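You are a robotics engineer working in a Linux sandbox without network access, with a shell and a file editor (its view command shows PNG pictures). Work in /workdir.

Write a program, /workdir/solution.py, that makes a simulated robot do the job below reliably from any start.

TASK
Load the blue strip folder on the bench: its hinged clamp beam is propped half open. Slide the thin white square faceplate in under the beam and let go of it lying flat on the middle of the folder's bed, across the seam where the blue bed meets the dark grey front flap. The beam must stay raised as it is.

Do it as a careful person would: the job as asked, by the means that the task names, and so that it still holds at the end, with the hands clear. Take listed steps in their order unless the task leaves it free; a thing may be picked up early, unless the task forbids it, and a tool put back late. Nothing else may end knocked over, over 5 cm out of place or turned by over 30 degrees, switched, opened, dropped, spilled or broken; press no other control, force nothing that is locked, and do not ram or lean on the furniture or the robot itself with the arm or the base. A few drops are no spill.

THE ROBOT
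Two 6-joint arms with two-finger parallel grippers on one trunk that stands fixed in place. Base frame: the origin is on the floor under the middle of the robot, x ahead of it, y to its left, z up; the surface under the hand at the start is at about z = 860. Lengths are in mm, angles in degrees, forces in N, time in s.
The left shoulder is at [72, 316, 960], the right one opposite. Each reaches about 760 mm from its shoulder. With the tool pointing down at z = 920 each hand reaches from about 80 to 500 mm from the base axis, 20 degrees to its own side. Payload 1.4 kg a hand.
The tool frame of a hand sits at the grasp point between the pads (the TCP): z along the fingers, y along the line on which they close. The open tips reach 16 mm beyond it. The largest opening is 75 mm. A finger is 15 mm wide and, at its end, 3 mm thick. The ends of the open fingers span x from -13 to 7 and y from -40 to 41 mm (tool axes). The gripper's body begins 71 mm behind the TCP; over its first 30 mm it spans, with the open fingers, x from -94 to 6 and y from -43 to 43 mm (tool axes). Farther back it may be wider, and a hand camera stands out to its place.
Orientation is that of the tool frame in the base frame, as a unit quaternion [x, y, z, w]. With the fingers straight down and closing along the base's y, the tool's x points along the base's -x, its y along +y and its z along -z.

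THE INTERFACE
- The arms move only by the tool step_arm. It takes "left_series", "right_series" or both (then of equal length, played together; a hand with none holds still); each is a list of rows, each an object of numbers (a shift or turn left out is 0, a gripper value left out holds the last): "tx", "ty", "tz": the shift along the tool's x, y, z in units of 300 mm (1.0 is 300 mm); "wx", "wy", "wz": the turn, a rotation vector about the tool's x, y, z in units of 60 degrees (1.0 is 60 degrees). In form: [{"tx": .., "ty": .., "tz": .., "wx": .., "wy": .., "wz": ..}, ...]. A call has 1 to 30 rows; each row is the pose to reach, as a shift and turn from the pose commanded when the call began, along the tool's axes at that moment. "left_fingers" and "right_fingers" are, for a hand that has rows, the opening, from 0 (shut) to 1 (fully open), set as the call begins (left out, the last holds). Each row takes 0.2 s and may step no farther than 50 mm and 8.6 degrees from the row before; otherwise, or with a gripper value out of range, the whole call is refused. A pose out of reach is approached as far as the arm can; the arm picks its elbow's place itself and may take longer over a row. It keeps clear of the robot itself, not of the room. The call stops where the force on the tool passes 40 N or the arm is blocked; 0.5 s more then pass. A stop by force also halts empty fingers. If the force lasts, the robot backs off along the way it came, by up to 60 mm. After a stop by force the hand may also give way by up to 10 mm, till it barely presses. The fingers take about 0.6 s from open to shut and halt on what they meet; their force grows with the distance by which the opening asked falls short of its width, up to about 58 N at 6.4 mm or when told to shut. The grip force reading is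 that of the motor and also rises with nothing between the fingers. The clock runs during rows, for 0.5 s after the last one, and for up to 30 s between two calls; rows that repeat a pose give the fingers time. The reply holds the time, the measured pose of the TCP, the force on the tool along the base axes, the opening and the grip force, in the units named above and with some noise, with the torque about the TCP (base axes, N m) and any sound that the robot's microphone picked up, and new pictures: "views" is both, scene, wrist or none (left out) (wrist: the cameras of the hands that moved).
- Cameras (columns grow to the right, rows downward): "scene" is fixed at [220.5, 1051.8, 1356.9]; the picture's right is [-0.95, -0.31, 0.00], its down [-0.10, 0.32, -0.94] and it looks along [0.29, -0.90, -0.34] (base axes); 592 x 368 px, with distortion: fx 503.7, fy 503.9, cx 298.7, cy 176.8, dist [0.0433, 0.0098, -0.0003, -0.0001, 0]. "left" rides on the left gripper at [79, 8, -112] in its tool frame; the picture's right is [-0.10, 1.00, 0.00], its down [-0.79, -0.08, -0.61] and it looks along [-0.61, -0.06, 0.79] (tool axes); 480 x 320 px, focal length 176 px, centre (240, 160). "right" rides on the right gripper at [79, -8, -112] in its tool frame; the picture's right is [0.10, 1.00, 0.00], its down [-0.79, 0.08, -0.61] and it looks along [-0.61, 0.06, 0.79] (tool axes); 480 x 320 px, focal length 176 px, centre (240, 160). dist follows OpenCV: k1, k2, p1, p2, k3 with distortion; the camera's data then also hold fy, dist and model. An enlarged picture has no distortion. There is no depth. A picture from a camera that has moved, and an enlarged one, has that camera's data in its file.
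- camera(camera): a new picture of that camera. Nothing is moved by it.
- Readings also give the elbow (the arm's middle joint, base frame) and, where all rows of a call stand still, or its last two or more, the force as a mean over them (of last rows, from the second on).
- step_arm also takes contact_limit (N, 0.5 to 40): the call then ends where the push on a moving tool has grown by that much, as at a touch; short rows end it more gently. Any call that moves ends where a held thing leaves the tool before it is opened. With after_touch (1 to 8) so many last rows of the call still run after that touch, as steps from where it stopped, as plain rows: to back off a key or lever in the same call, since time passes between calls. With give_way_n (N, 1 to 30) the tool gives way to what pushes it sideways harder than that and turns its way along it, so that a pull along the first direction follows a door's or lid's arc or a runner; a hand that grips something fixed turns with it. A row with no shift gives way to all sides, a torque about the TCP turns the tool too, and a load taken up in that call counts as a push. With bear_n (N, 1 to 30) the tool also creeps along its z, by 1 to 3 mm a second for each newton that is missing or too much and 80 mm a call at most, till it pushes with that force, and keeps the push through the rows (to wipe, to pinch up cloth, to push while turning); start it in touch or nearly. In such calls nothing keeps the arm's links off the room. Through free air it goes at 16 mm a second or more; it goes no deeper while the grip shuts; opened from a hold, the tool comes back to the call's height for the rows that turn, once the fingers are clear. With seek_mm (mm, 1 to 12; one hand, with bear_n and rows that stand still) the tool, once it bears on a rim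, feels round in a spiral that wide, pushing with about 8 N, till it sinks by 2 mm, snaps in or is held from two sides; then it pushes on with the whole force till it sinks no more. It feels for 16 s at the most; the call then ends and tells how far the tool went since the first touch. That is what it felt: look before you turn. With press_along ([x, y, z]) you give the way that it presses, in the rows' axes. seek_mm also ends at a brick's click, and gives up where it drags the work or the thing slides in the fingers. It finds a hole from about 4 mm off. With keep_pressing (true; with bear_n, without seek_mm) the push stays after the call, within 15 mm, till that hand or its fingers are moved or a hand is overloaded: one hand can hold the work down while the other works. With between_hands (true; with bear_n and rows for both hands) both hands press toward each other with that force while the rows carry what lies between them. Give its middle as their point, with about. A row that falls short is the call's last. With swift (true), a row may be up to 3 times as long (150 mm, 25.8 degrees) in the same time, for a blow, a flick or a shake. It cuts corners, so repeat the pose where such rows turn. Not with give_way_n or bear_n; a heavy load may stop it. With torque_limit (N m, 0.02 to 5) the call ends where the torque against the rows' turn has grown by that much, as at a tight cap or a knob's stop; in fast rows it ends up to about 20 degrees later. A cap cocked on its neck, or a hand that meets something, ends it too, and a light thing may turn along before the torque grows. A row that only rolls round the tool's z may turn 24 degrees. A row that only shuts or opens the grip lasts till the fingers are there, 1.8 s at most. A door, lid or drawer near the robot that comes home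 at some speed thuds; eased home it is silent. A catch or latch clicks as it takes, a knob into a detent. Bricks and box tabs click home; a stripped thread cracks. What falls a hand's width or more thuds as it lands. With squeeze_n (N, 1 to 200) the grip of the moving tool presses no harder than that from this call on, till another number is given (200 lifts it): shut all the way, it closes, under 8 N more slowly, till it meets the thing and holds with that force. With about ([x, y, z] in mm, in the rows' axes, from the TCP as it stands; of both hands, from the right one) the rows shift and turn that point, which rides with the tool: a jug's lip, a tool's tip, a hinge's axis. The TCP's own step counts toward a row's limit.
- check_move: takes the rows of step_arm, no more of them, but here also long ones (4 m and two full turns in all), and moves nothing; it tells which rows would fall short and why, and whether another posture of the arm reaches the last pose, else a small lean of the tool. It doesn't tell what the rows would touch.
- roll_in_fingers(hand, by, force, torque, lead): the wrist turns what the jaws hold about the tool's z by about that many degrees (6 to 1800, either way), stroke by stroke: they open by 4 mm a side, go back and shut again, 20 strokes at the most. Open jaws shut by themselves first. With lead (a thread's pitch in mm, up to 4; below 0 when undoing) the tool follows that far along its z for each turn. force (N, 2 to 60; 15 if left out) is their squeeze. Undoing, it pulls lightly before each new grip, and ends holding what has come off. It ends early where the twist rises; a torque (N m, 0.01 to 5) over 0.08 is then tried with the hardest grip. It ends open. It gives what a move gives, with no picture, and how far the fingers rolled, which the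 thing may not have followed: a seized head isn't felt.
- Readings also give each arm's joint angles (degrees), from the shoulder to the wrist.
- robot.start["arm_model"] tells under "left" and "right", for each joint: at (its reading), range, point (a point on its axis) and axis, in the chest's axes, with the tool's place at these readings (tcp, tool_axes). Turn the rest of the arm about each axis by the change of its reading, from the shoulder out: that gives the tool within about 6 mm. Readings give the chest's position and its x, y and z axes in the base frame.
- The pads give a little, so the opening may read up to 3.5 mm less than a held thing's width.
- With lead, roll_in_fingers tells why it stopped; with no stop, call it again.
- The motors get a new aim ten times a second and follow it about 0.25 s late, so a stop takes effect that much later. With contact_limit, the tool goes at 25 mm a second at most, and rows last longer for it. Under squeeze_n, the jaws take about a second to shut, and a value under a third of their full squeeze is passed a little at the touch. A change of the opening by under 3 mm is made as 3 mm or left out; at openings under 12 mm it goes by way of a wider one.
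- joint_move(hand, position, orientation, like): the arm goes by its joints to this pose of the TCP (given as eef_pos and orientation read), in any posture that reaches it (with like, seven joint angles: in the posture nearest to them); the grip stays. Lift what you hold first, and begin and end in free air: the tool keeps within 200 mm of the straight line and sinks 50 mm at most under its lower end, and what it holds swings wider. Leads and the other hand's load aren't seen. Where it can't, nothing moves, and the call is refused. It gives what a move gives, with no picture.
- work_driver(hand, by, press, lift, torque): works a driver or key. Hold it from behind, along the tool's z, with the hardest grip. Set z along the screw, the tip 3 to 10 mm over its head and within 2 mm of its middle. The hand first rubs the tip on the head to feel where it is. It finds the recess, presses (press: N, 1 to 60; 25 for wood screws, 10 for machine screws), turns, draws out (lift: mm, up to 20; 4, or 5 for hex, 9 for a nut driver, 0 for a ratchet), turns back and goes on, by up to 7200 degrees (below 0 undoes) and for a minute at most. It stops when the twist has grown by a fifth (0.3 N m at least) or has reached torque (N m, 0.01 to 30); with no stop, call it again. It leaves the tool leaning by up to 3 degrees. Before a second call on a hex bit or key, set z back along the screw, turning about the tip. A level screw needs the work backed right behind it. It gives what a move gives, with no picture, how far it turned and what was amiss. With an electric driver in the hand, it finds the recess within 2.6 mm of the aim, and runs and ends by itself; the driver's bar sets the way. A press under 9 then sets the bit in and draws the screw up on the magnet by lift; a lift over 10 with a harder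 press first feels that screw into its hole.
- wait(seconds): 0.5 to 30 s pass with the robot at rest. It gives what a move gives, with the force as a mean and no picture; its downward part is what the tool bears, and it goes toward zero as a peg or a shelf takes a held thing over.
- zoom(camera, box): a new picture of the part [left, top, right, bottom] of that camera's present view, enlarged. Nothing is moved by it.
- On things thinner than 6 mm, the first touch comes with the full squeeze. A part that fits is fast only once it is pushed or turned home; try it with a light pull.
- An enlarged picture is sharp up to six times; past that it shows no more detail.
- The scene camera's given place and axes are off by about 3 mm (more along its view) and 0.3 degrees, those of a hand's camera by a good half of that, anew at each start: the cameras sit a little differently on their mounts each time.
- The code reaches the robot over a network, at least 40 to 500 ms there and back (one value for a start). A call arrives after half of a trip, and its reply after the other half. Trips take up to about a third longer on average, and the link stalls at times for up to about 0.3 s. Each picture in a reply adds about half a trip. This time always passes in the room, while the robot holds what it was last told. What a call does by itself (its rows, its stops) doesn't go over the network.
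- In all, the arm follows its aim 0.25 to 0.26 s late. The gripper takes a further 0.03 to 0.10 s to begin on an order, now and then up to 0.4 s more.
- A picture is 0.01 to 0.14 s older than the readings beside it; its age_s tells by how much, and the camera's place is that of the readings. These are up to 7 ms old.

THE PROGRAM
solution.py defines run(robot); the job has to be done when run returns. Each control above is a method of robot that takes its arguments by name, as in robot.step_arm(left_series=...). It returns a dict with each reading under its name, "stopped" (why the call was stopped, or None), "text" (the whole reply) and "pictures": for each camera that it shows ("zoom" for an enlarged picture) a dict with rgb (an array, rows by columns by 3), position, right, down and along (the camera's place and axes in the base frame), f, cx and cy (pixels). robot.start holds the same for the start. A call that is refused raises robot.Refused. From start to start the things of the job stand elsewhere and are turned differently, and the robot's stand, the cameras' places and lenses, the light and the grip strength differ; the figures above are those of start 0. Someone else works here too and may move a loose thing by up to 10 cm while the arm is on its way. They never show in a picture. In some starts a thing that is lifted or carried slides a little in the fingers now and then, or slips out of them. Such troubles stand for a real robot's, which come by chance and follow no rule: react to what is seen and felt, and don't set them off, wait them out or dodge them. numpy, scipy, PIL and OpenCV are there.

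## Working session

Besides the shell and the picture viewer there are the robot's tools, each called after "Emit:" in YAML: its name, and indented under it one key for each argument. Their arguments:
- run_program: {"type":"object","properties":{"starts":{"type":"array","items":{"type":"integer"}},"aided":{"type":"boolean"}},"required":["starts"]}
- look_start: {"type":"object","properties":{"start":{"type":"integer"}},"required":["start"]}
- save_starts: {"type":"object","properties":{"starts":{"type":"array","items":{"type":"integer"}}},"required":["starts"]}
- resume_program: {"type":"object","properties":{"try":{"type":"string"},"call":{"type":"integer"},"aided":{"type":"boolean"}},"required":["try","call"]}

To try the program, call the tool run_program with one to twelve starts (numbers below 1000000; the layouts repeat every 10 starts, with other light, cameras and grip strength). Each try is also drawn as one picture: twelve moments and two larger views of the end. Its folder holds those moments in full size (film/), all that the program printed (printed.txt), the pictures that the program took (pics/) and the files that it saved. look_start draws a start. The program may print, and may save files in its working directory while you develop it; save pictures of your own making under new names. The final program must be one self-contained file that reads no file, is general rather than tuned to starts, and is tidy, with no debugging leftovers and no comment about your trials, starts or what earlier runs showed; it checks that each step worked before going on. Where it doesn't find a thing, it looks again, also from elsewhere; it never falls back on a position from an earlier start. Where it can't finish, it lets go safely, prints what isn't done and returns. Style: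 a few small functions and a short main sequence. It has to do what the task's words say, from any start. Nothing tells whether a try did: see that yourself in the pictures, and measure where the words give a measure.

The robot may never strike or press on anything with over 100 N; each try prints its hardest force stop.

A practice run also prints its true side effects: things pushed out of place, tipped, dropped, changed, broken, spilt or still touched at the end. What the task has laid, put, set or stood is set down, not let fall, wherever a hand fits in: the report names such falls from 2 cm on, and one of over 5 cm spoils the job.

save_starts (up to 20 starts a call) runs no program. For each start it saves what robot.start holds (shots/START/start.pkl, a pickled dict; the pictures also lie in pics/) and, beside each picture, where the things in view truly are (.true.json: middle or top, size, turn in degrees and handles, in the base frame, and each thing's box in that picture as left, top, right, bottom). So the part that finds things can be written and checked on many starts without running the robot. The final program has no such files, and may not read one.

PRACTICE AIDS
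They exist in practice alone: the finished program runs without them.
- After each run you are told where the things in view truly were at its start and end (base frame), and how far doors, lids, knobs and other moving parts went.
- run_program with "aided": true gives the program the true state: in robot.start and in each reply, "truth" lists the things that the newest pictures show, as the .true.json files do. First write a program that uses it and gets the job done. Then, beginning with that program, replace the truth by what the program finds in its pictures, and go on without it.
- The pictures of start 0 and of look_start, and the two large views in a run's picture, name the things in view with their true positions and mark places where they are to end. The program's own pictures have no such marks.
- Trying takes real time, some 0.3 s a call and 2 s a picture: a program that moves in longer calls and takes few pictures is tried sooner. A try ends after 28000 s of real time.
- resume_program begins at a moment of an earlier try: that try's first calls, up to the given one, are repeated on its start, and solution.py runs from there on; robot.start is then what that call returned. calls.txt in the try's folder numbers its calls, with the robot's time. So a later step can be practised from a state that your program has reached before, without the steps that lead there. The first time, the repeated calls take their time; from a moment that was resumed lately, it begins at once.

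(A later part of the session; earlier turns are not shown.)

```bash
cd /workdir && cp main.py solution.py && python - <<'E'
import ast,re
s=open('solution.py').read(); t=ast.parse(s)
names=[n.id for n in ast.walk(t) if isinstance(n,ast.Name) and isinstance(n.ctx,ast.Load)]+[n.attr for n in ast.walk(t) if isinstance(n,ast.Attribute)]
defs=[n.name for n in ast.walk(t) if isinstance(n,(ast.FunctionDef,ast.ClassDef))]+[n.id for a in t.body if isinstance(a,ast.Assign) for n in ast.walk(a) if isinstance(n,ast.Name) and isinstance(n.ctx,ast.Store)]
print('unused',[d for d in defs if d not in names])
import builtins
stored={n.id for n in ast.walk(t) if isinstance(n,ast.Name) and isinstance(n.ctx,ast.Store)}|{n.arg for n in ast.walk(t) if isinstance(n,ast.arg)}|set(defs)|set(dir(builtins))|{'cv2','np','ndimage','least_squares','Rotation','trouble'}
print('undefined',{n.id for n in ast.walk(t) if isinstance(n,ast.Name)}-stored)
print(re.findall(r'\bopen\(|truth|pickle|note\(|FAULT',s), max(map(len,s.splitlines())))
E
```

```text
unused ['run', '__init__', '__init__']
undefined set()
[] 111
```

Emit:
run_program:
  starts: [120031,230142,340254,450365,560476,670587,780698,890709,901810,112927,223033]

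```text
start 120031: the program ran to its end; ended at 49 s after 41 calls; force stops 0; side effects: none; picture: runs/012_start120031/film.png
truly, at the start (base frame, mm): blank faceplate middle [620.0, 320.0, 899.0], turned 90.0 degrees; folder bed top [670.0, 30.0, 980.0], turned 90.0 degrees; steel strap free end middle [419.0, 270.0, 860.0], turned to 0.0 degrees (shut 0.0, open 110.0); steel strap free end middle [419.0, 330.0, 860.0], turned to 0.0 degrees (shut 0.0, open 110.0); steel strap middle [480.0, 270.0, 860.0], turned -90.0 degrees; steel strap middle [480.0, 330.0, 860.0], turned -90.0 degrees; steel strap free end middle [419.0, 390.0, 860.0], turned to 0.0 degrees (shut 0.0, open 110.0); aluminium spacer middle [410.0, -330.0, 866.0], turned -90.0 degrees; aluminium spacer middle [470.0, -330.0, 866.0], turned -90.0 degrees; rough packer middle [620.0, 320.0, 877.0], turned 180.0 degrees; aluminium spacer middle [530.0, -330.0, 866.0], turned -90.0 degrees; profile connector middle [420.0, 577.0, 871.0], turned -90.0 degrees; air punch right button middle [540.0, 590.0, 930.0], slid to -0.0 (shut 0.0, open 5.0); strip folder apron middle [602.0, 30.0, 973.0], turned to -0.0 degrees (shut 0.0, open 100.0); pillar drill chuck guard middle [517.0, -569.0, 1059.0], turned to 0.0 degrees (shut 0.0, open 110.0); pillar drill chuck middle [570.0, -570.0, 1051.0], turned to 0.0 degrees (shut 0.0, open 360.0)
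truly, at the end (base frame, mm): blank faceplate middle [669.0, 32.0, 985.0], turned 88.0 degrees; folder bed top [670.0, 30.0, 980.0], turned 90.0 degrees; aluminium spacer middle [410.0, -330.0, 866.0], turned -90.0 degrees; aluminium spacer middle [470.0, -330.0, 866.0], turned -90.0 degrees; strip folder apron middle [602.0, 30.0, 973.0], turned to -0.0 degrees (shut 0.0, open 100.0); aluminium spacer middle [530.0, -330.0, 866.0], turned -90.0 degrees; strip folder clamp lock middle [720.0, -69.0, 1027.0], turned to 90.0 degrees (shut 0.0, open 90.0); strip folder clamp beam middle [769.0, 30.0, 1045.0], turned to 46.6 degrees (shut 0.0, open 105.0); pillar drill chuck guard middle [517.0, -569.0, 1059.0], turned to 0.0 degrees (shut 0.0, open 110.0); pillar drill chuck middle [570.0, -570.0, 1051.0], turned to 0.0 degrees (shut 0.0, open 360.0); rough packer middle [620.0, 320.0, 877.0], turned -180.0 degrees; pillar drill quill middle [570.0, -570.0, 1119.0], slid to -0.0 (shut 0.0, open 65.0)
truly, parts that move: steel strap free end turns from 0 (shut) to 110 (open) degrees: 0 at the start, 0 to 0 on the way, 0 at the end; steel strap free end turns from 0 (shut) to 110 (open) degrees: 0 at the start, 0 to 0 on the way, 0 at the end; steel strap free end turns from 0 (shut) to 110 (open) degrees: 0 at the start, 0 to 0 on the way, 0 at the end; air punch right button slides from 0 (shut) to 5 (open) mm: -0 at the start, -0 to -0 on the way, -0 at the end; strip folder apron turns from 0 (shut) to 100 (open) degrees: -0 at the start, -0 to -0 on the way, -0 at the end; pillar drill chuck guard turns from 0 (shut) to 110 (open) degrees: 0 at the start, 0 to 0 on the way, 0 at the end; pillar drill chuck turns from 0 (shut) to 360 (open) degrees: 0 at the start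, 0 to 0 on the way, 0 at the end; strip folder clamp beam turns from 0 (shut) to 105 (open) degrees: 46.6 at the start, 46.6 to 46.6 on the way, 46.6 at the end
The plate lies on the bed, 3 mm from the middle of the seam.

start 230142: the program ran to its end; ended at 44 s after 37 calls; force stops 0; side effects: none; picture: runs/012_start230142/film.png
truly, at the start (base frame, mm): blank faceplate middle [620.0, 320.0, 899.0], turned 90.0 degrees; folder bed top [670.0, 30.0, 980.0], turned 90.0 degrees; steel strap free end middle [419.0, 270.0, 860.0], turned to 0.0 degrees (shut 0.0, open 110.0); steel strap free end middle [419.0, 330.0, 860.0], turned to 0.0 degrees (shut 0.0, open 110.0); steel strap middle [480.0, 270.0, 860.0], turned -90.0 degrees; steel strap middle [480.0, 330.0, 860.0], turned -90.0 degrees; steel strap free end middle [419.0, 390.0, 860.0], turned to 0.0 degrees (shut 0.0, open 110.0); aluminium spacer middle [410.0, -330.0, 866.0], turned -90.0 degrees; steel strap middle [480.0, 390.0, 860.0], turned -90.0 degrees; aluminium spacer middle [470.0, -330.0, 866.0], turned -90.0 degrees; rough packer middle [620.0, 320.0, 877.0], turned 180.0 degrees; aluminium spacer middle [530.0, -330.0, 866.0], turned -90.0 degrees; strip folder apron middle [602.0, 30.0, 973.0], turned to -0.0 degrees (shut 0.0, open 100.0); pillar drill chuck guard middle [517.0, -569.0, 1059.0], turned to 0.0 degrees (shut 0.0, open 110.0); pillar drill chuck middle [570.0, -570.0, 1051.0], turned to 0.0 degrees (shut 0.0, open 360.0); pillar drill quill middle [570.0, -570.0, 1119.0], slid to -0.0 (shut 0.0, open 65.0)
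truly, at the end (base frame, mm): blank faceplate middle [672.0, 29.0, 985.0], turned 89.0 degrees; folder bed top [670.0, 30.0, 980.0], turned 90.0 degrees; aluminium spacer middle [410.0, -330.0, 866.0], turned -90.0 degrees; aluminium spacer middle [470.0, -330.0, 866.0], turned -90.0 degrees; strip folder apron middle [602.0, 30.0, 973.0], turned to -0.0 degrees (shut 0.0, open 100.0); aluminium spacer middle [530.0, -330.0, 866.0], turned -90.0 degrees; strip folder clamp lock middle [720.0, -69.0, 1027.0], turned to 90.0 degrees (shut 0.0, open 90.0); strip folder clamp beam middle [769.0, 30.0, 1045.0], turned to 46.6 degrees (shut 0.0, open 105.0); steel strap middle [480.0, 270.0, 860.0], turned -90.0 degrees; steel strap free end middle [419.0, 270.0, 860.0], turned to 0.0 degrees (shut 0.0, open 110.0); pillar drill chuck guard middle [517.0, -569.0, 1059.0], turned to 0.0 degrees (shut 0.0, open 110.0); steel strap middle [480.0, 330.0, 860.0], turned -90.0 degrees; steel strap free end middle [419.0, 330.0, 860.0], turned to 0.0 degrees (shut 0.0, open 110.0); pillar drill chuck middle [570.0, -570.0, 1051.0], turned to 0.0 degrees (shut 0.0, open 360.0); rough packer middle [620.0, 320.0, 877.0], turned -180.0 degrees; pillar drill quill middle [570.0, -570.0, 1119.0], slid to -0.0 (shut 0.0, open 65.0)
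truly, parts that move: steel strap free end turns from 0 (shut) to 110 (open) degrees: 0 at the start, 0 to 0 on the way, 0 at the end; steel strap free end turns from 0 (shut) to 110 (open) degrees: 0 at the start, 0 to 0 on the way, 0 at the end; steel strap free end turns from 0 (shut) to 110 (open) degrees: 0 at the start, 0 to 0 on the way, 0 at the end; strip folder apron turns from 0 (shut) to 100 (open) degrees: -0 at the start, -0 to -0 on the way, -0 at the end; pillar drill chuck guard turns from 0 (shut) to 110 (open) degrees: 0 at the start, 0 to 0 on the way, 0 at the end; pillar drill chuck turns from 0 (shut) to 360 (open) degrees: 0 at the start, 0 to 0 on the way, 0 at the end; pillar drill quill slides from 0 (shut) to 65 (open) mm: -0 at the start, -0 to -0 on the way, -0 at the end; air punch right button slides from 0 (shut) to 5 (open) mm: -0 at the start, -0 to -0 on the way, -0 at the end
The plate lies on the bed, 1 mm from the middle of the seam.

start 340254: the program ran to its end; ended at 44 s after 43 calls; force stops 0; side effects: none; picture: runs/012_start340254/film.png
truly, at the start (base frame, mm): blank faceplate middle [620.0, 320.0, 899.0], turned 90.0 degrees; folder bed top [670.0, 30.0, 980.0], turned 90.0 degrees; steel strap free end middle [419.0, 330.0, 860.0], turned to 0.0 degrees (shut 0.0, open 110.0); steel strap free end middle [419.0, 270.0, 860.0], turned to 0.0 degrees (shut 0.0, open 110.0); steel strap middle [480.0, 330.0, 860.0], turned -90.0 degrees; steel strap middle [480.0, 270.0, 860.0], turned -90.0 degrees; steel strap free end middle [419.0, 390.0, 860.0], turned to 0.0 degrees (shut 0.0, open 110.0); aluminium spacer middle [410.0, -330.0, 866.0], turned -90.0 degrees; steel strap middle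 [480.0, 390.0, 860.0], turned -90.0 degrees; aluminium spacer middle [470.0, -330.0, 866.0], turned -90.0 degrees; rough packer middle [620.0, 320.0, 877.0], turned 180.0 degrees; aluminium spacer middle [530.0, -330.0, 866.0], turned -90.0 degrees; strip folder apron middle [602.0, 30.0, 973.0], turned to -0.0 degrees (shut 0.0, open 100.0); pillar drill chuck guard middle [517.0, -569.0, 1059.0], turned to 0.0 degrees (shut 0.0, open 110.0); pillar drill chuck middle [570.0, -570.0, 1051.0], turned to 0.0 degrees (shut 0.0, open 360.0); pillar drill quill middle [570.0, -570.0, 1119.0], slid to -0.0 (shut 0.0, open 65.0)
truly, at the end (base frame, mm): blank faceplate middle [668.0, 33.0, 985.0], turned 89.0 degrees; folder bed top [670.0, 30.0, 980.0], turned 90.0 degrees; aluminium spacer middle [410.0, -330.0, 866.0], turned -90.0 degrees; aluminium spacer middle [470.0, -330.0, 866.0], turned -90.0 degrees; strip folder apron middle [602.0, 30.0, 973.0], turned to -0.0 degrees (shut 0.0, open 100.0); aluminium spacer middle [530.0, -330.0, 866.0], turned -90.0 degrees; strip folder clamp lock middle [720.0, -69.0, 1027.0], turned to 90.0 degrees (shut 0.0, open 90.0); strip folder clamp beam middle [769.0, 30.0, 1045.0], turned to 46.6 degrees (shut 0.0, open 105.0); steel strap middle [480.0, 270.0, 860.0], turned -90.0 degrees; steel strap free end middle [419.0, 270.0, 860.0], turned to 0.0 degrees (shut 0.0, open 110.0); pillar drill chuck guard middle [517.0, -569.0, 1059.0], turned to 0.0 degrees (shut 0.0, open 110.0); pillar drill chuck middle [570.0, -570.0, 1051.0], turned to 0.0 degrees (shut 0.0, open 360.0); steel strap middle [480.0, 330.0, 860.0], turned -90.0 degrees; steel strap free end middle [419.0, 330.0, 860.0], turned to 0.0 degrees (shut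 0.0, open 110.0); rough packer middle [620.0, 320.0, 877.0], turned 180.0 degrees; pillar drill quill middle [570.0, -570.0, 1119.0], slid to -0.0 (shut 0.0, open 65.0)
truly, parts that move: steel strap free end turns from 0 (shut) to 110 (open) degrees: 0 at the start, 0 to 0 on the way, 0 at the end; steel strap free end turns from 0 (shut) to 110 (open) degrees: 0 at the start, 0 to 0 on the way, 0 at the end; steel strap free end turns from 0 (shut) to 110 (open) degrees: 0 at the start, 0 to 0 on the way, 0 at the end; strip folder apron turns from 0 (shut) to 100 (open) degrees: -0 at the start, -0 to -0 on the way, -0 at the end; pillar drill chuck guard turns from 0 (shut) to 110 (open) degrees: 0 at the start, 0 to 0 on the way, 0 at the end; pillar drill chuck turns from 0 (shut) to 360 (open) degrees: 0 at the start, 0 to 0 on the way, 0 at the end; pillar drill quill slides from 0 (shut) to 65 (open) mm: -0 at the start, -0 to -0 on the way, -0 at the end; air punch right button slides from 0 (shut) to 5 (open) mm: -0 at the start, -0 to -0 on the way, -0 at the end
The plate lies on the bed, 4 mm from the middle of the seam.

start 450365: the program ran to its end; ended at 43 s after 39 calls; force stops 0; side effects: none; picture: runs/012_start450365/film.png
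truly, at the start (base frame, mm): blank faceplate middle [620.0, 320.0, 899.0], turned 90.0 degrees; folder bed top [670.0, 30.0, 980.0], turned 90.0 degrees; steel strap free end middle [419.0, 270.0, 860.0], turned to 0.0 degrees (shut 0.0, open 110.0); steel strap free end middle [419.0, 330.0, 860.0], turned to 0.0 degrees (shut 0.0, open 110.0); steel strap middle [480.0, 270.0, 860.0], turned -90.0 degrees; steel strap middle [480.0, 330.0, 860.0], turned -90.0 degrees; steel strap free end middle [419.0, 390.0, 860.0], turned to 0.0 degrees (shut 0.0, open 110.0); aluminium spacer middle [410.0, -330.0, 866.0], turned -90.0 degrees; steel strap middle [480.0, 390.0, 860.0], turned -90.0 degrees; aluminium spacer middle [470.0, -330.0, 866.0], turned -90.0 degrees; rough packer middle [620.0, 320.0, 877.0], turned 180.0 degrees; air punch right button middle [540.0, 590.0, 930.0], slid to -0.0 (shut 0.0, open 5.0); strip folder apron middle [602.0, 30.0, 973.0], turned to -0.0 degrees (shut 0.0, open 100.0); profile connector middle [465.0, 670.0, 871.0], turned -90.0 degrees; pillar drill chuck guard middle [517.0, -569.0, 1059.0], turned to 0.0 degrees (shut 0.0, open 110.0); pillar drill chuck middle [570.0, -570.0, 1051.0], turned to 0.0 degrees (shut 0.0, open 360.0)
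truly, at the end (base frame, mm): blank faceplate middle [671.0, 34.0, 985.0], turned 89.0 degrees; folder bed top [670.0, 30.0, 980.0], turned 90.0 degrees; aluminium spacer middle [410.0, -330.0, 866.0], turned -90.0 degrees; aluminium spacer middle [470.0, -330.0, 866.0], turned -90.0 degrees; strip folder apron middle [602.0, 30.0, 973.0], turned to -0.0 degrees (shut 0.0, open 100.0); aluminium spacer middle [530.0, -330.0, 866.0], turned -90.0 degrees; strip folder clamp lock middle [720.0, -69.0, 1027.0], turned to 90.0 degrees (shut 0.0, open 90.0); strip folder clamp beam middle [769.0, 30.0, 1045.0], turned to 46.6 degrees (shut 0.0, open 105.0); steel strap free end middle [419.0, 270.0, 860.0], turned to 0.0 degrees (shut 0.0, open 110.0); steel strap middle [480.0, 270.0, 860.0], turned -90.0 degrees; pillar drill chuck guard middle [517.0, -569.0, 1059.0], turned to 0.0 degrees (shut 0.0, open 110.0); steel strap free end middle [419.0, 330.0, 860.0], turned to 0.0 degrees (shut 0.0, open 110.0); steel strap middle [480.0, 330.0, 860.0], turned -90.0 degrees; pillar drill chuck middle [570.0, -570.0, 1051.0], turned to 0.0 degrees (shut 0.0, open 360.0); rough packer middle [620.0, 320.0, 877.0], turned -180.0 degrees; pillar drill quill middle [570.0, -570.0, 1119.0], slid to -0.0 (shut 0.0, open 65.0)
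truly, parts that move: steel strap free end turns from 0 (shut) to 110 (open) degrees: 0 at the start, 0 to 0 on the way, 0 at the end; steel strap free end turns from 0 (shut) to 110 (open) degrees: 0 at the start, 0 to 0 on the way, 0 at the end; steel strap free end turns from 0 (shut) to 110 (open) degrees: 0 at the start, 0 to 0 on the way, 0 at the end; air punch right button slides from 0 (shut) to 5 (open) mm: -0 at the start, -0 to -0 on the way, -0 at the end; strip folder apron turns from 0 (shut) to 100 (open) degrees: -0 at the start, -0 to -0 on the way, -0 at the end; pillar drill chuck guard turns from 0 (shut) to 110 (open) degrees: 0 at the start, 0 to 0 on the way, 0 at the end; pillar drill chuck turns from 0 (shut) to 360 (open) degrees: 0 at the start, 0 to 0 on the way, 0 at the end; pillar drill quill slides from 0 (shut) to 65 (open) mm: -0 at the start, -0 to -0 on the way, -0 at the end
The plate lies on the bed, 4 mm from the middle of the seam.

start 560476: the program ran to its end; ended at 55 s after 42 calls; force stops 0; side effects: none; picture: runs/012_start560476/film.png
truly, at the start (base frame, mm): blank faceplate middle [620.0, 320.0, 899.0], turned 90.0 degrees; folder bed top [670.0, 30.0, 980.0], turned 90.0 degrees; steel strap free end middle [419.0, 330.0, 860.0], turned to 0.0 degrees (shut 0.0, open 110.0); steel strap free end middle [419.0, 270.0, 860.0], turned to 0.0 degrees (shut 0.0, open 110.0); steel strap middle [480.0, 330.0, 860.0], turned -90.0 degrees; steel strap middle [480.0, 270.0, 860.0], turned -90.0 degrees; steel strap free end middle [419.0, 390.0, 860.0], turned to 0.0 degrees (shut 0.0, open 110.0); aluminium spacer middle [410.0, -330.0, 866.0], turned -90.0 degrees; steel strap middle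 [480.0, 390.0, 860.0], turned -90.0 degrees; aluminium spacer middle [470.0, -330.0, 866.0], turned -90.0 degrees; rough packer middle [620.0, 320.0, 877.0], turned 180.0 degrees; aluminium spacer middle [530.0, -330.0, 866.0], turned -90.0 degrees; strip folder apron middle [602.0, 30.0, 973.0], turned to -0.0 degrees (shut 0.0, open 100.0); pillar drill chuck guard middle [517.0, -569.0, 1059.0], turned to 0.0 degrees (shut 0.0, open 110.0); pillar drill chuck middle [570.0, -570.0, 1051.0], turned to 0.0 degrees (shut 0.0, open 360.0); pillar drill quill middle [570.0, -570.0, 1119.0], slid to -0.0 (shut 0.0, open 65.0)
truly, at the end (base frame, mm): blank faceplate middle [671.0, 32.0, 985.0], turned 89.0 degrees; folder bed top [670.0, 30.0, 980.0], turned 90.0 degrees; aluminium spacer middle [410.0, -330.0, 866.0], turned -90.0 degrees; aluminium spacer middle [470.0, -330.0, 866.0], turned -90.0 degrees; strip folder apron middle [602.0, 30.0, 973.0], turned to -0.0 degrees (shut 0.0, open 100.0); aluminium spacer middle [530.0, -330.0, 866.0], turned -90.0 degrees; strip folder clamp lock middle [720.0, -69.0, 1027.0], turned to 90.0 degrees (shut 0.0, open 90.0); strip folder clamp beam middle [769.0, 30.0, 1045.0], turned to 46.6 degrees (shut 0.0, open 105.0); steel strap middle [480.0, 270.0, 860.0], turned -90.0 degrees; steel strap free end middle [419.0, 270.0, 860.0], turned to 0.0 degrees (shut 0.0, open 110.0); pillar drill chuck guard middle [517.0, -569.0, 1059.0], turned to 0.0 degrees (shut 0.0, open 110.0); steel strap middle [480.0, 330.0, 860.0], turned -90.0 degrees; steel strap free end middle [419.0, 330.0, 860.0], turned to 0.0 degrees (shut 0.0, open 110.0); pillar drill chuck middle [570.0, -570.0, 1051.0], turned to 0.0 degrees (shut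 0.0, open 360.0); rough packer middle [620.0, 320.0, 877.0], turned 180.0 degrees; pillar drill quill middle [570.0, -570.0, 1119.0], slid to -0.0 (shut 0.0, open 65.0)
truly, parts that move: steel strap free end turns from 0 (shut) to 110 (open) degrees: 0 at the start, 0 to 0 on the way, 0 at the end; steel strap free end turns from 0 (shut) to 110 (open) degrees: 0 at the start, 0 to 0 on the way, 0 at the end; steel strap free end turns from 0 (shut) to 110 (open) degrees: 0 at the start, 0 to 0 on the way, 0 at the end; strip folder apron turns from 0 (shut) to 100 (open) degrees: -0 at the start, -0 to -0 on the way, -0 at the end; pillar drill chuck guard turns from 0 (shut) to 110 (open) degrees: 0 at the start, 0 to 0 on the way, 0 at the end; pillar drill chuck turns from 0 (shut) to 360 (open) degrees: 0 at the start, 0 to 0 on the way, 0 at the end; pillar drill quill slides from 0 (shut) to 65 (open) mm: -0 at the start, -0 to -0 on the way, -0 at the end; air punch right button slides from 0 (shut) to 5 (open) mm: -0 at the start, -0 to -0 on the way, -0 at the end
The plate lies on the bed, 2 mm from the middle of the seam.

start 670587: the program ran to its end; ended at 59 s after 42 calls; force stops 0; side effects: none; picture: runs/012_start670587/film.png
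truly, at the start (base frame, mm): blank faceplate middle [570.0, 370.0, 899.0], turned 90.0 degrees; folder bed top [620.0, 80.0, 980.0], turned 90.0 degrees; aluminium spacer middle [360.0, -280.0, 866.0], turned -90.0 degrees; aluminium spacer middle [420.0, -280.0, 866.0], turned -90.0 degrees; aluminium spacer middle [480.0, -280.0, 866.0], turned -90.0 degrees; steel strap free end middle [369.0, 440.0, 860.0], turned to 0.0 degrees (shut 0.0, open 110.0); steel strap middle [430.0, 440.0, 860.0], turned -90.0 degrees; steel strap free end middle [369.0, 380.0, 860.0], turned to 0.0 degrees (shut 0.0, open 110.0); profile connector middle [370.0, 858.0, 871.0], turned -90.0 degrees; steel strap middle [430.0, 380.0, 860.0], turned -90.0 degrees; pillar drill chuck guard middle [467.0, -519.0, 1059.0], turned to 0.0 degrees (shut 0.0, open 110.0); steel strap free end middle [369.0, 320.0, 860.0], turned to 0.0 degrees (shut 0.0, open 110.0); steel strap middle [430.0, 320.0, 860.0], turned -90.0 degrees; pillar drill quill middle [520.0, -520.0, 1119.0], slid to -0.0 (shut 0.0, open 65.0); safety goggles middle [380.0, -720.0, 897.0], turned -100.0 degrees; rough packer middle [570.0, 370.0, 877.0], turned 180.0 degrees
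truly, at the end (base frame, mm): blank faceplate middle [622.0, 82.0, 985.0], turned 89.0 degrees; folder bed top [620.0, 80.0, 980.0], turned 90.0 degrees; aluminium spacer middle [360.0, -280.0, 866.0], turned -90.0 degrees; aluminium spacer middle [420.0, -280.0, 866.0], turned -90.0 degrees; aluminium spacer middle [480.0, -280.0, 866.0], turned -90.0 degrees; strip folder apron middle [552.0, 80.0, 973.0], turned to -0.0 degrees (shut 0.0, open 100.0); strip folder clamp lock middle [670.0, -19.0, 1027.0], turned to 90.0 degrees (shut 0.0, open 90.0); pillar drill chuck guard middle [467.0, -519.0, 1059.0], turned to 0.0 degrees (shut 0.0, open 110.0); strip folder clamp beam middle [719.0, 80.0, 1045.0], turned to 46.6 degrees (shut 0.0, open 105.0); steel strap middle [430.0, 320.0, 860.0], turned -90.0 degrees; steel strap free end middle [369.0, 320.0, 860.0], turned to 0.0 degrees (shut 0.0, open 110.0); pillar drill quill middle [520.0, -520.0, 1119.0], slid to -0.0 (shut 0.0, open 65.0); safety goggles middle [380.0, -720.0, 897.0], turned -100.0 degrees; steel strap middle [430.0, 380.0, 860.0], turned -90.0 degrees; steel strap free end middle [369.0, 380.0, 860.0], turned to 0.0 degrees (shut 0.0, open 110.0); pillar drill switch middle [457.0, -520.0, 1220.0], turned to -0.0 degrees (shut 0.0, open 90.0)
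truly, parts that move: steel strap free end turns from 0 (shut) to 110 (open) degrees: 0 at the start, 0 to 0 on the way, 0 at the end; steel strap free end turns from 0 (shut) to 110 (open) degrees: 0 at the start, 0 to 0 on the way, 0 at the end; pillar drill chuck guard turns from 0 (shut) to 110 (open) degrees: 0 at the start, 0 to 0 on the way, 0 at the end; steel strap free end turns from 0 (shut) to 110 (open) degrees: 0 at the start, 0 to 0 on the way, 0 at the end; pillar drill quill slides from 0 (shut) to 65 (open) mm: -0 at the start, -0 to -0 on the way, -0 at the end; pillar drill switch turns from 0 (shut) to 90 (open) degrees: -0 at the start, -0 to -0 on the way, -0 at the end; strip folder apron turns from 0 (shut) to 100 (open) degrees: -0 at the start, -0 to -0 on the way, -0 at the end; strip folder clamp beam turns from 0 (shut) to 105 (open) degrees: 46.6 at the start, 46.6 to 46.6 on the way, 46.6 at the end
The plate lies on the bed, 2 mm from the middle of the seam.

start 780698: the program ran to its end; ended at 47 s after 43 calls; force stops 0; side effects: none; picture: runs/012_start780698/film.png
truly, at the start (base frame, mm): blank faceplate middle [620.0, 320.0, 899.0], turned 90.0 degrees; folder bed top [670.0, 30.0, 980.0], turned 90.0 degrees; steel strap free end middle [419.0, 330.0, 860.0], turned to 0.0 degrees (shut 0.0, open 110.0); steel strap free end middle [419.0, 270.0, 860.0], turned to 0.0 degrees (shut 0.0, open 110.0); steel strap middle [480.0, 330.0, 860.0], turned -90.0 degrees; steel strap middle [480.0, 270.0, 860.0], turned -90.0 degrees; steel strap free end middle [419.0, 390.0, 860.0], turned to 0.0 degrees (shut 0.0, open 110.0); aluminium spacer middle [410.0, -330.0, 866.0], turned -90.0 degrees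; steel strap middle [480.0, 390.0, 860.0], turned -90.0 degrees; aluminium spacer middle [470.0, -330.0, 866.0], turned -90.0 degrees; rough packer middle [620.0, 320.0, 877.0], turned 180.0 degrees; aluminium spacer middle [530.0, -330.0, 866.0], turned -90.0 degrees; strip folder apron middle [602.0, 30.0, 973.0], turned to -0.0 degrees (shut 0.0, open 100.0); pillar drill chuck guard middle [517.0, -569.0, 1059.0], turned to 0.0 degrees (shut 0.0, open 110.0); pillar drill chuck middle [570.0, -570.0, 1051.0], turned to 0.0 degrees (shut 0.0, open 360.0); pillar drill quill middle [570.0, -570.0, 1119.0], slid to -0.0 (shut 0.0, open 65.0)
truly, at the end (base frame, mm): blank faceplate middle [674.0, 30.0, 985.0], turned 89.0 degrees; folder bed top [670.0, 30.0, 980.0], turned 90.0 degrees; aluminium spacer middle [410.0, -330.0, 866.0], turned -90.0 degrees; aluminium spacer middle [470.0, -330.0, 866.0], turned -90.0 degrees; strip folder apron middle [602.0, 30.0, 973.0], turned to -0.0 degrees (shut 0.0, open 100.0); aluminium spacer middle [530.0, -330.0, 866.0], turned -90.0 degrees; strip folder clamp lock middle [720.0, -69.0, 1027.0], turned to 90.0 degrees (shut 0.0, open 90.0); strip folder clamp beam middle [769.0, 30.0, 1045.0], turned to 46.6 degrees (shut 0.0, open 105.0); steel strap middle [480.0, 270.0, 860.0], turned -90.0 degrees; steel strap free end middle [419.0, 270.0, 860.0], turned to 0.0 degrees (shut 0.0, open 110.0); steel strap middle [480.0, 330.0, 860.0], turned -90.0 degrees; steel strap free end middle [419.0, 330.0, 860.0], turned to 0.0 degrees (shut 0.0, open 110.0); rough packer middle [620.0, 320.0, 877.0], turned -180.0 degrees
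truly, parts that move: steel strap free end turns from 0 (shut) to 110 (open) degrees: 0 at the start, 0 to 0 on the way, 0 at the end; steel strap free end turns from 0 (shut) to 110 (open) degrees: 0 at the start, 0 to 0 on the way, 0 at the end; steel strap free end turns from 0 (shut) to 110 (open) degrees: 0 at the start, 0 to 0 on the way, 0 at the end; strip folder apron turns from 0 (shut) to 100 (open) degrees: -0 at the start, -0 to -0 on the way, -0 at the end; pillar drill chuck guard turns from 0 (shut) to 110 (open) degrees: 0 at the start, 0 to 0 on the way, 0 at the end; pillar drill chuck turns from 0 (shut) to 360 (open) degrees: 0 at the start, 0 to 0 on the way, 0 at the end; pillar drill quill slides from 0 (shut) to 65 (open) mm: -0 at the start, -0 to -0 on the way, -0 at the end; air punch right button slides from 0 (shut) to 5 (open) mm: -0 at the start, -0 to -0 on the way, -0 at the end
The plate lies on the bed, 2 mm from the middle of the seam.

start 890709: the program ran to its end; ended at 66 s after 52 calls; force stops 0; side effects: none; picture: runs/012_start890709/film.png
truly, at the start (base frame, mm): blank faceplate middle [570.0, 370.0, 899.0], turned 90.0 degrees; folder bed top [620.0, 80.0, 980.0], turned 90.0 degrees; aluminium spacer middle [360.0, -280.0, 866.0], turned -90.0 degrees; aluminium spacer middle [420.0, -280.0, 866.0], turned -90.0 degrees; aluminium spacer middle [480.0, -280.0, 866.0], turned -90.0 degrees; steel strap free end middle [369.0, 440.0, 860.0], turned to 0.0 degrees (shut 0.0, open 110.0); steel strap middle [430.0, 440.0, 860.0], turned -90.0 degrees; steel strap free end middle [369.0, 380.0, 860.0], turned to 0.0 degrees (shut 0.0, open 110.0); steel strap middle [430.0, 380.0,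 860.0], turned -90.0 degrees; steel strap free end middle [369.0, 320.0, 860.0], turned to 0.0 degrees (shut 0.0, open 110.0); pillar drill chuck guard middle [467.0, -519.0, 1059.0], turned to 0.0 degrees (shut 0.0, open 110.0); profile connector middle [370.0, 908.0, 871.0], turned -90.0 degrees; steel strap middle [430.0, 320.0, 860.0], turned -90.0 degrees; pillar drill chuck middle [520.0, -520.0, 1051.0], turned to 0.0 degrees (shut 0.0, open 360.0); pillar drill quill middle [520.0, -520.0, 1119.0], slid to -0.0 (shut 0.0, open 65.0); rough packer middle [570.0, 370.0, 877.0], turned 180.0 degrees
truly, at the end (base frame, mm): blank faceplate middle [622.0, 79.0, 985.0], turned 89.0 degrees; folder bed top [620.0, 80.0, 980.0], turned 90.0 degrees; aluminium spacer middle [360.0, -280.0, 866.0], turned -90.0 degrees; aluminium spacer middle [420.0, -280.0, 866.0], turned -90.0 degrees; aluminium spacer middle [480.0, -280.0, 866.0], turned -90.0 degrees; strip folder apron middle [552.0, 80.0, 973.0], turned to -0.0 degrees (shut 0.0, open 100.0); strip folder clamp lock middle [670.0, -19.0, 1027.0], turned to 90.0 degrees (shut 0.0, open 90.0); pillar drill chuck guard middle [467.0, -519.0, 1059.0], turned to 0.0 degrees (shut 0.0, open 110.0); strip folder clamp beam middle [719.0, 80.0, 1045.0], turned to 46.6 degrees (shut 0.0, open 105.0); pillar drill chuck middle [520.0, -520.0, 1051.0], turned to 0.0 degrees (shut 0.0, open 360.0); steel strap middle [430.0, 320.0, 860.0], turned -90.0 degrees; steel strap free end middle [369.0, 320.0, 860.0], turned to 0.0 degrees (shut 0.0, open 110.0); pillar drill quill middle [520.0, -520.0, 1119.0], slid to -0.0 (shut 0.0, open 65.0); safety goggles middle [380.0, -720.0, 897.0], turned -100.0 degrees; steel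 strap middle [430.0, 380.0, 860.0], turned -90.0 degrees; steel strap free end middle [369.0, 380.0, 860.0], turned to 0.0 degrees (shut 0.0, open 110.0)
truly, parts that move: steel strap free end turns from 0 (shut) to 110 (open) degrees: 0 at the start, 0 to 0 on the way, 0 at the end; steel strap free end turns from 0 (shut) to 110 (open) degrees: 0 at the start, 0 to 0 on the way, 0 at the end; steel strap free end turns from 0 (shut) to 110 (open) degrees: 0 at the start, 0 to 0 on the way, 0 at the end; pillar drill chuck guard turns from 0 (shut) to 110 (open) degrees: 0 at the start, 0 to 0 on the way, 0 at the end; pillar drill chuck turns from 0 (shut) to 360 (open) degrees: 0 at the start, 0 to 0 on the way, 0 at the end; pillar drill quill slides from 0 (shut) to 65 (open) mm: -0 at the start, -0 to -0 on the way, -0 at the end; strip folder apron turns from 0 (shut) to 100 (open) degrees: -0 at the start, -0 to -0 on the way, -0 at the end; air punch right button slides from 0 (shut) to 5 (open) mm: -0 at the start, -0 to -0 on the way, -0 at the end
The plate lies on the bed, 1 mm from the middle of the seam.

start 901810: the program ran to its end; ended at 47 s after 41 calls; force stops 0; side effects: none; picture: runs/012_start901810/film.png
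truly, at the start (base frame, mm): blank faceplate middle [570.0, 370.0, 899.0], turned 90.0 degrees; folder bed top [620.0, 80.0, 980.0], turned 90.0 degrees; aluminium spacer middle [360.0, -280.0, 866.0], turned -90.0 degrees; aluminium spacer middle [420.0, -280.0, 866.0], turned -90.0 degrees; aluminium spacer middle [480.0, -280.0, 866.0], turned -90.0 degrees; steel strap free end middle [369.0, 440.0, 860.0], turned to 0.0 degrees (shut 0.0, open 110.0); steel strap middle [430.0, 440.0, 860.0], turned -90.0 degrees; steel strap free end middle [369.0, 380.0, 860.0], turned to 0.0 degrees (shut 0.0, open 110.0); steel strap middle [430.0, 380.0, 860.0], turned -90.0 degrees; steel strap free end middle [369.0, 320.0, 860.0], turned to 0.0 degrees (shut 0.0, open 110.0); profile connector middle [370.0, 880.0, 871.0], turned -90.0 degrees; pillar drill chuck guard middle [467.0, -519.0, 1059.0], turned to 0.0 degrees (shut 0.0, open 110.0); steel strap middle [430.0, 320.0, 860.0], turned -90.0 degrees; pillar drill chuck middle [520.0, -520.0, 1051.0], turned to 0.0 degrees (shut 0.0, open 360.0); pillar drill quill middle [520.0, -520.0, 1119.0], slid to -0.0 (shut 0.0, open 65.0); rough packer middle [570.0, 370.0, 877.0], turned 180.0 degrees
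truly, at the end (base frame, mm): blank faceplate middle [618.0, 81.0, 985.0], turned 89.0 degrees; folder bed top [620.0, 80.0, 980.0], turned 90.0 degrees; aluminium spacer middle [360.0, -280.0, 866.0], turned -90.0 degrees; aluminium spacer middle [420.0, -280.0, 866.0], turned -90.0 degrees; aluminium spacer middle [480.0, -280.0, 866.0], turned -90.0 degrees; strip folder apron middle [552.0, 80.0, 973.0], turned to -0.0 degrees (shut 0.0, open 100.0); strip folder clamp lock middle [670.0, -19.0, 1027.0], turned to 90.0 degrees (shut 0.0, open 90.0); pillar drill chuck guard middle [467.0, -519.0, 1059.0], turned to 0.0 degrees (shut 0.0, open 110.0); strip folder clamp beam middle [719.0, 80.0, 1045.0], turned to 46.6 degrees (shut 0.0, open 105.0); pillar drill chuck middle [520.0, -520.0, 1051.0], turned to 0.0 degrees (shut 0.0, open 360.0); steel strap middle [430.0, 320.0, 860.0], turned -90.0 degrees; steel strap free end middle [369.0, 320.0, 860.0], turned to 0.0 degrees (shut 0.0, open 110.0); pillar drill quill middle [520.0, -520.0, 1119.0], slid to -0.0 (shut 0.0, open 65.0); steel strap middle [430.0, 380.0, 860.0], turned -90.0 degrees; steel strap free end middle [369.0, 380.0, 860.0], turned to 0.0 degrees (shut 0.0, open 110.0); safety goggles middle [380.0, -720.0, 897.0], turned -100.0 degrees
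truly, parts that move: steel strap free end turns from 0 (shut) to 110 (open) degrees: 0 at the start, 0 to 0 on the way, 0 at the end; steel strap free end turns from 0 (shut) to 110 (open) degrees: 0 at the start, 0 to 0 on the way, 0 at the end; steel strap free end turns from 0 (shut) to 110 (open) degrees: 0 at the start, 0 to 0 on the way, 0 at the end; pillar drill chuck guard turns from 0 (shut) to 110 (open) degrees: 0 at the start, 0 to 0 on the way, 0 at the end; pillar drill chuck turns from 0 (shut) to 360 (open) degrees: 0 at the start, 0 to 0 on the way, 0 at the end; pillar drill quill slides from 0 (shut) to 65 (open) mm: -0 at the start, -0 to -0 on the way, -0 at the end; strip folder apron turns from 0 (shut) to 100 (open) degrees: -0 at the start, -0 to -0 on the way, -0 at the end; air punch right button slides from 0 (shut) to 5 (open) mm: -0 at the start, -0 to -0 on the way, -0 at the end
The plate lies on the bed, 3 mm from the middle of the seam.

start 112927: the program ran to its end; ended at 53 s after 40 calls; force stops 0; side effects: none; picture: runs/012_start112927/film.png
truly, at the start (base frame, mm): blank faceplate middle [570.0, 370.0, 899.0], turned 90.0 degrees; folder bed top [620.0, 80.0, 980.0], turned 90.0 degrees; aluminium spacer middle [360.0, -280.0, 866.0], turned -90.0 degrees; aluminium spacer middle [420.0, -280.0, 866.0], turned -90.0 degrees; aluminium spacer middle [480.0, -280.0, 866.0], turned -90.0 degrees; steel strap free end middle [369.0, 440.0, 860.0], turned to 0.0 degrees (shut 0.0, open 110.0); steel strap middle [430.0, 440.0, 860.0], turned -90.0 degrees; steel strap free end middle [369.0, 380.0, 860.0], turned to 0.0 degrees (shut 0.0, open 110.0); profile connector middle [370.0, 858.0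, 871.0], turned -90.0 degrees; steel strap middle [430.0, 380.0, 860.0], turned -90.0 degrees; steel strap free end middle [369.0, 320.0, 860.0], turned to 0.0 degrees (shut 0.0, open 110.0); pillar drill chuck guard middle [467.0, -519.0, 1059.0], turned to 0.0 degrees (shut 0.0, open 110.0); pillar drill chuck middle [520.0, -520.0, 1051.0], turned to 0.0 degrees (shut 0.0, open 360.0); steel strap middle [430.0, 320.0, 860.0], turned -90.0 degrees; pillar drill quill middle [520.0, -520.0, 1119.0], slid to -0.0 (shut 0.0, open 65.0); rough packer middle [570.0, 370.0, 877.0], turned 180.0 degrees
truly, at the end (base frame, mm): blank faceplate middle [620.0, 82.0, 985.0], turned 89.0 degrees; folder bed top [620.0, 80.0, 980.0], turned 90.0 degrees; aluminium spacer middle [360.0, -280.0, 866.0], turned -90.0 degrees; aluminium spacer middle [420.0, -280.0, 866.0], turned -90.0 degrees; aluminium spacer middle [480.0, -280.0, 866.0], turned -90.0 degrees; strip folder apron middle [552.0, 80.0, 973.0], turned to -0.0 degrees (shut 0.0, open 100.0); strip folder clamp lock middle [670.0, -19.0, 1027.0], turned to 90.0 degrees (shut 0.0, open 90.0); pillar drill chuck guard middle [467.0, -519.0, 1059.0], turned to 0.0 degrees (shut 0.0, open 110.0); strip folder clamp beam middle [719.0, 80.0, 1045.0], turned to 46.6 degrees (shut 0.0, open 105.0); pillar drill chuck middle [520.0, -520.0, 1051.0], turned to 0.0 degrees (shut 0.0, open 360.0); steel strap free end middle [369.0, 320.0, 860.0], turned to 0.0 degrees (shut 0.0, open 110.0); steel strap middle [430.0, 320.0, 860.0], turned -90.0 degrees; pillar drill quill middle [520.0, -520.0, 1119.0], slid to -0.0 (shut 0.0, open 65.0); steel strap free end middle [369.0, 380.0, 860.0], turned to 0.0 degrees (shut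 0.0, open 110.0); steel strap middle [430.0, 380.0, 860.0], turned -90.0 degrees; safety goggles middle [380.0, -720.0, 897.0], turned -100.0 degrees
truly, parts that move: steel strap free end turns from 0 (shut) to 110 (open) degrees: 0 at the start, 0 to 0 on the way, 0 at the end; steel strap free end turns from 0 (shut) to 110 (open) degrees: 0 at the start, 0 to 0 on the way, 0 at the end; steel strap free end turns from 0 (shut) to 110 (open) degrees: 0 at the start, 0 to 0 on the way, 0 at the end; pillar drill chuck guard turns from 0 (shut) to 110 (open) degrees: 0 at the start, 0 to 0 on the way, 0 at the end; pillar drill chuck turns from 0 (shut) to 360 (open) degrees: 0 at the start, 0 to 0 on the way, 0 at the end; pillar drill quill slides from 0 (shut) to 65 (open) mm: -0 at the start, -0 to -0 on the way, -0 at the end; strip folder apron turns from 0 (shut) to 100 (open) degrees: -0 at the start, -0 to -0 on the way, -0 at the end; steel strap free end turns from 0 (shut) to 110 (open) degrees: 0 at the start, 0 to 0 on the way, 0 at the end
The plate lies on the bed, 3 mm from the middle of the seam.

start 223033: the simulator could not run this start; take another
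```

View /workdir/runs/012_start890709/film.png

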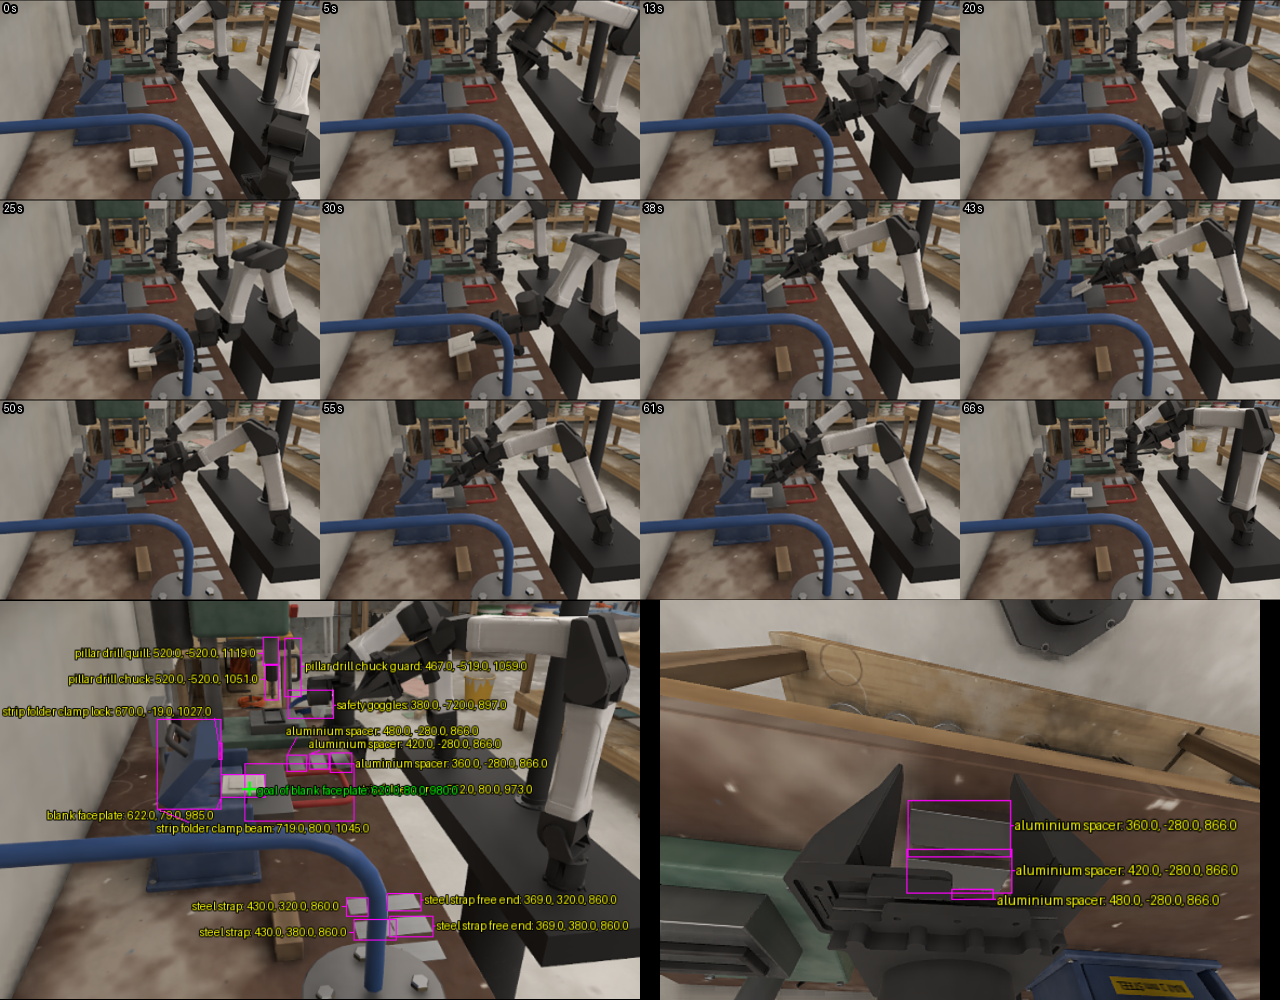

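```bash
cd /workdir && python - <<'E'
import glob
from PIL import Image, ImageDraw
rs=sorted(glob.glob('runs/012_start*'))
ims=[]
for r in rs:
    p=sorted(glob.glob(r+'/pics/*zoom*.png'))
    if not p: continue
    im=Image.open(p[-1]).convert('RGB').resize((300,200)); ImageDraw.Draw(im).text((4,4),r.split('start')[1],fill=(255,255,0)); ims.append(im)
S=Image.new('RGB',(1500,400))
for i,im in enumerate(ims): S.paste(im,(i%5*300,i//5*200))
S.save('final_ends.png'); print(len(ims))
E
cut -c1-110 runs/012_start890709/calls.txt | tail -22; cmp solution.py runs/012_start890709/solution.py && echo same
```

```text
10
31 40.3 s step_arm
32 41.2 s step_arm
33 42.1 s step_arm
34 43.1 s step_arm
35 44.0 s step_arm
36 44.9 s step_arm
37 46.5 s step_arm
38 48.0 s step_arm
39 49.9 s step_arm
40 51.5 s step_arm
41 51.7 s camera
42 52.1 s zoom
43 54.0 s step_arm
44 55.4 s step_arm
45 56.3 s step_arm
46 58.0 s step_arm
47 59.6 s step_arm
48 61.3 s step_arm
49 63.0 s step_arm
50 63.3 s camera
51 63.7 s zoom
52 65.5 s step_arm
same
```

View /workdir/final_ends.png

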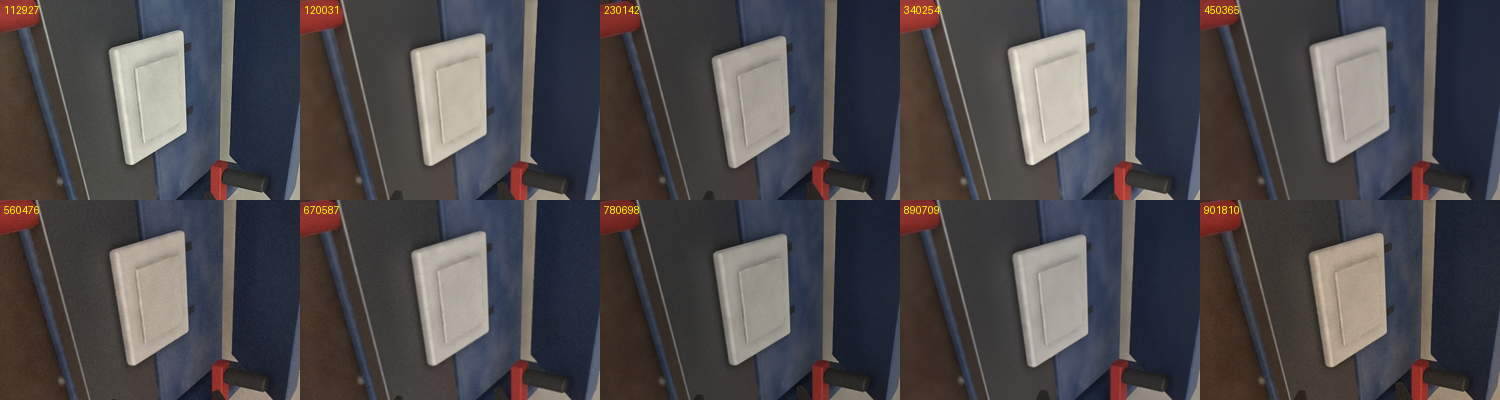

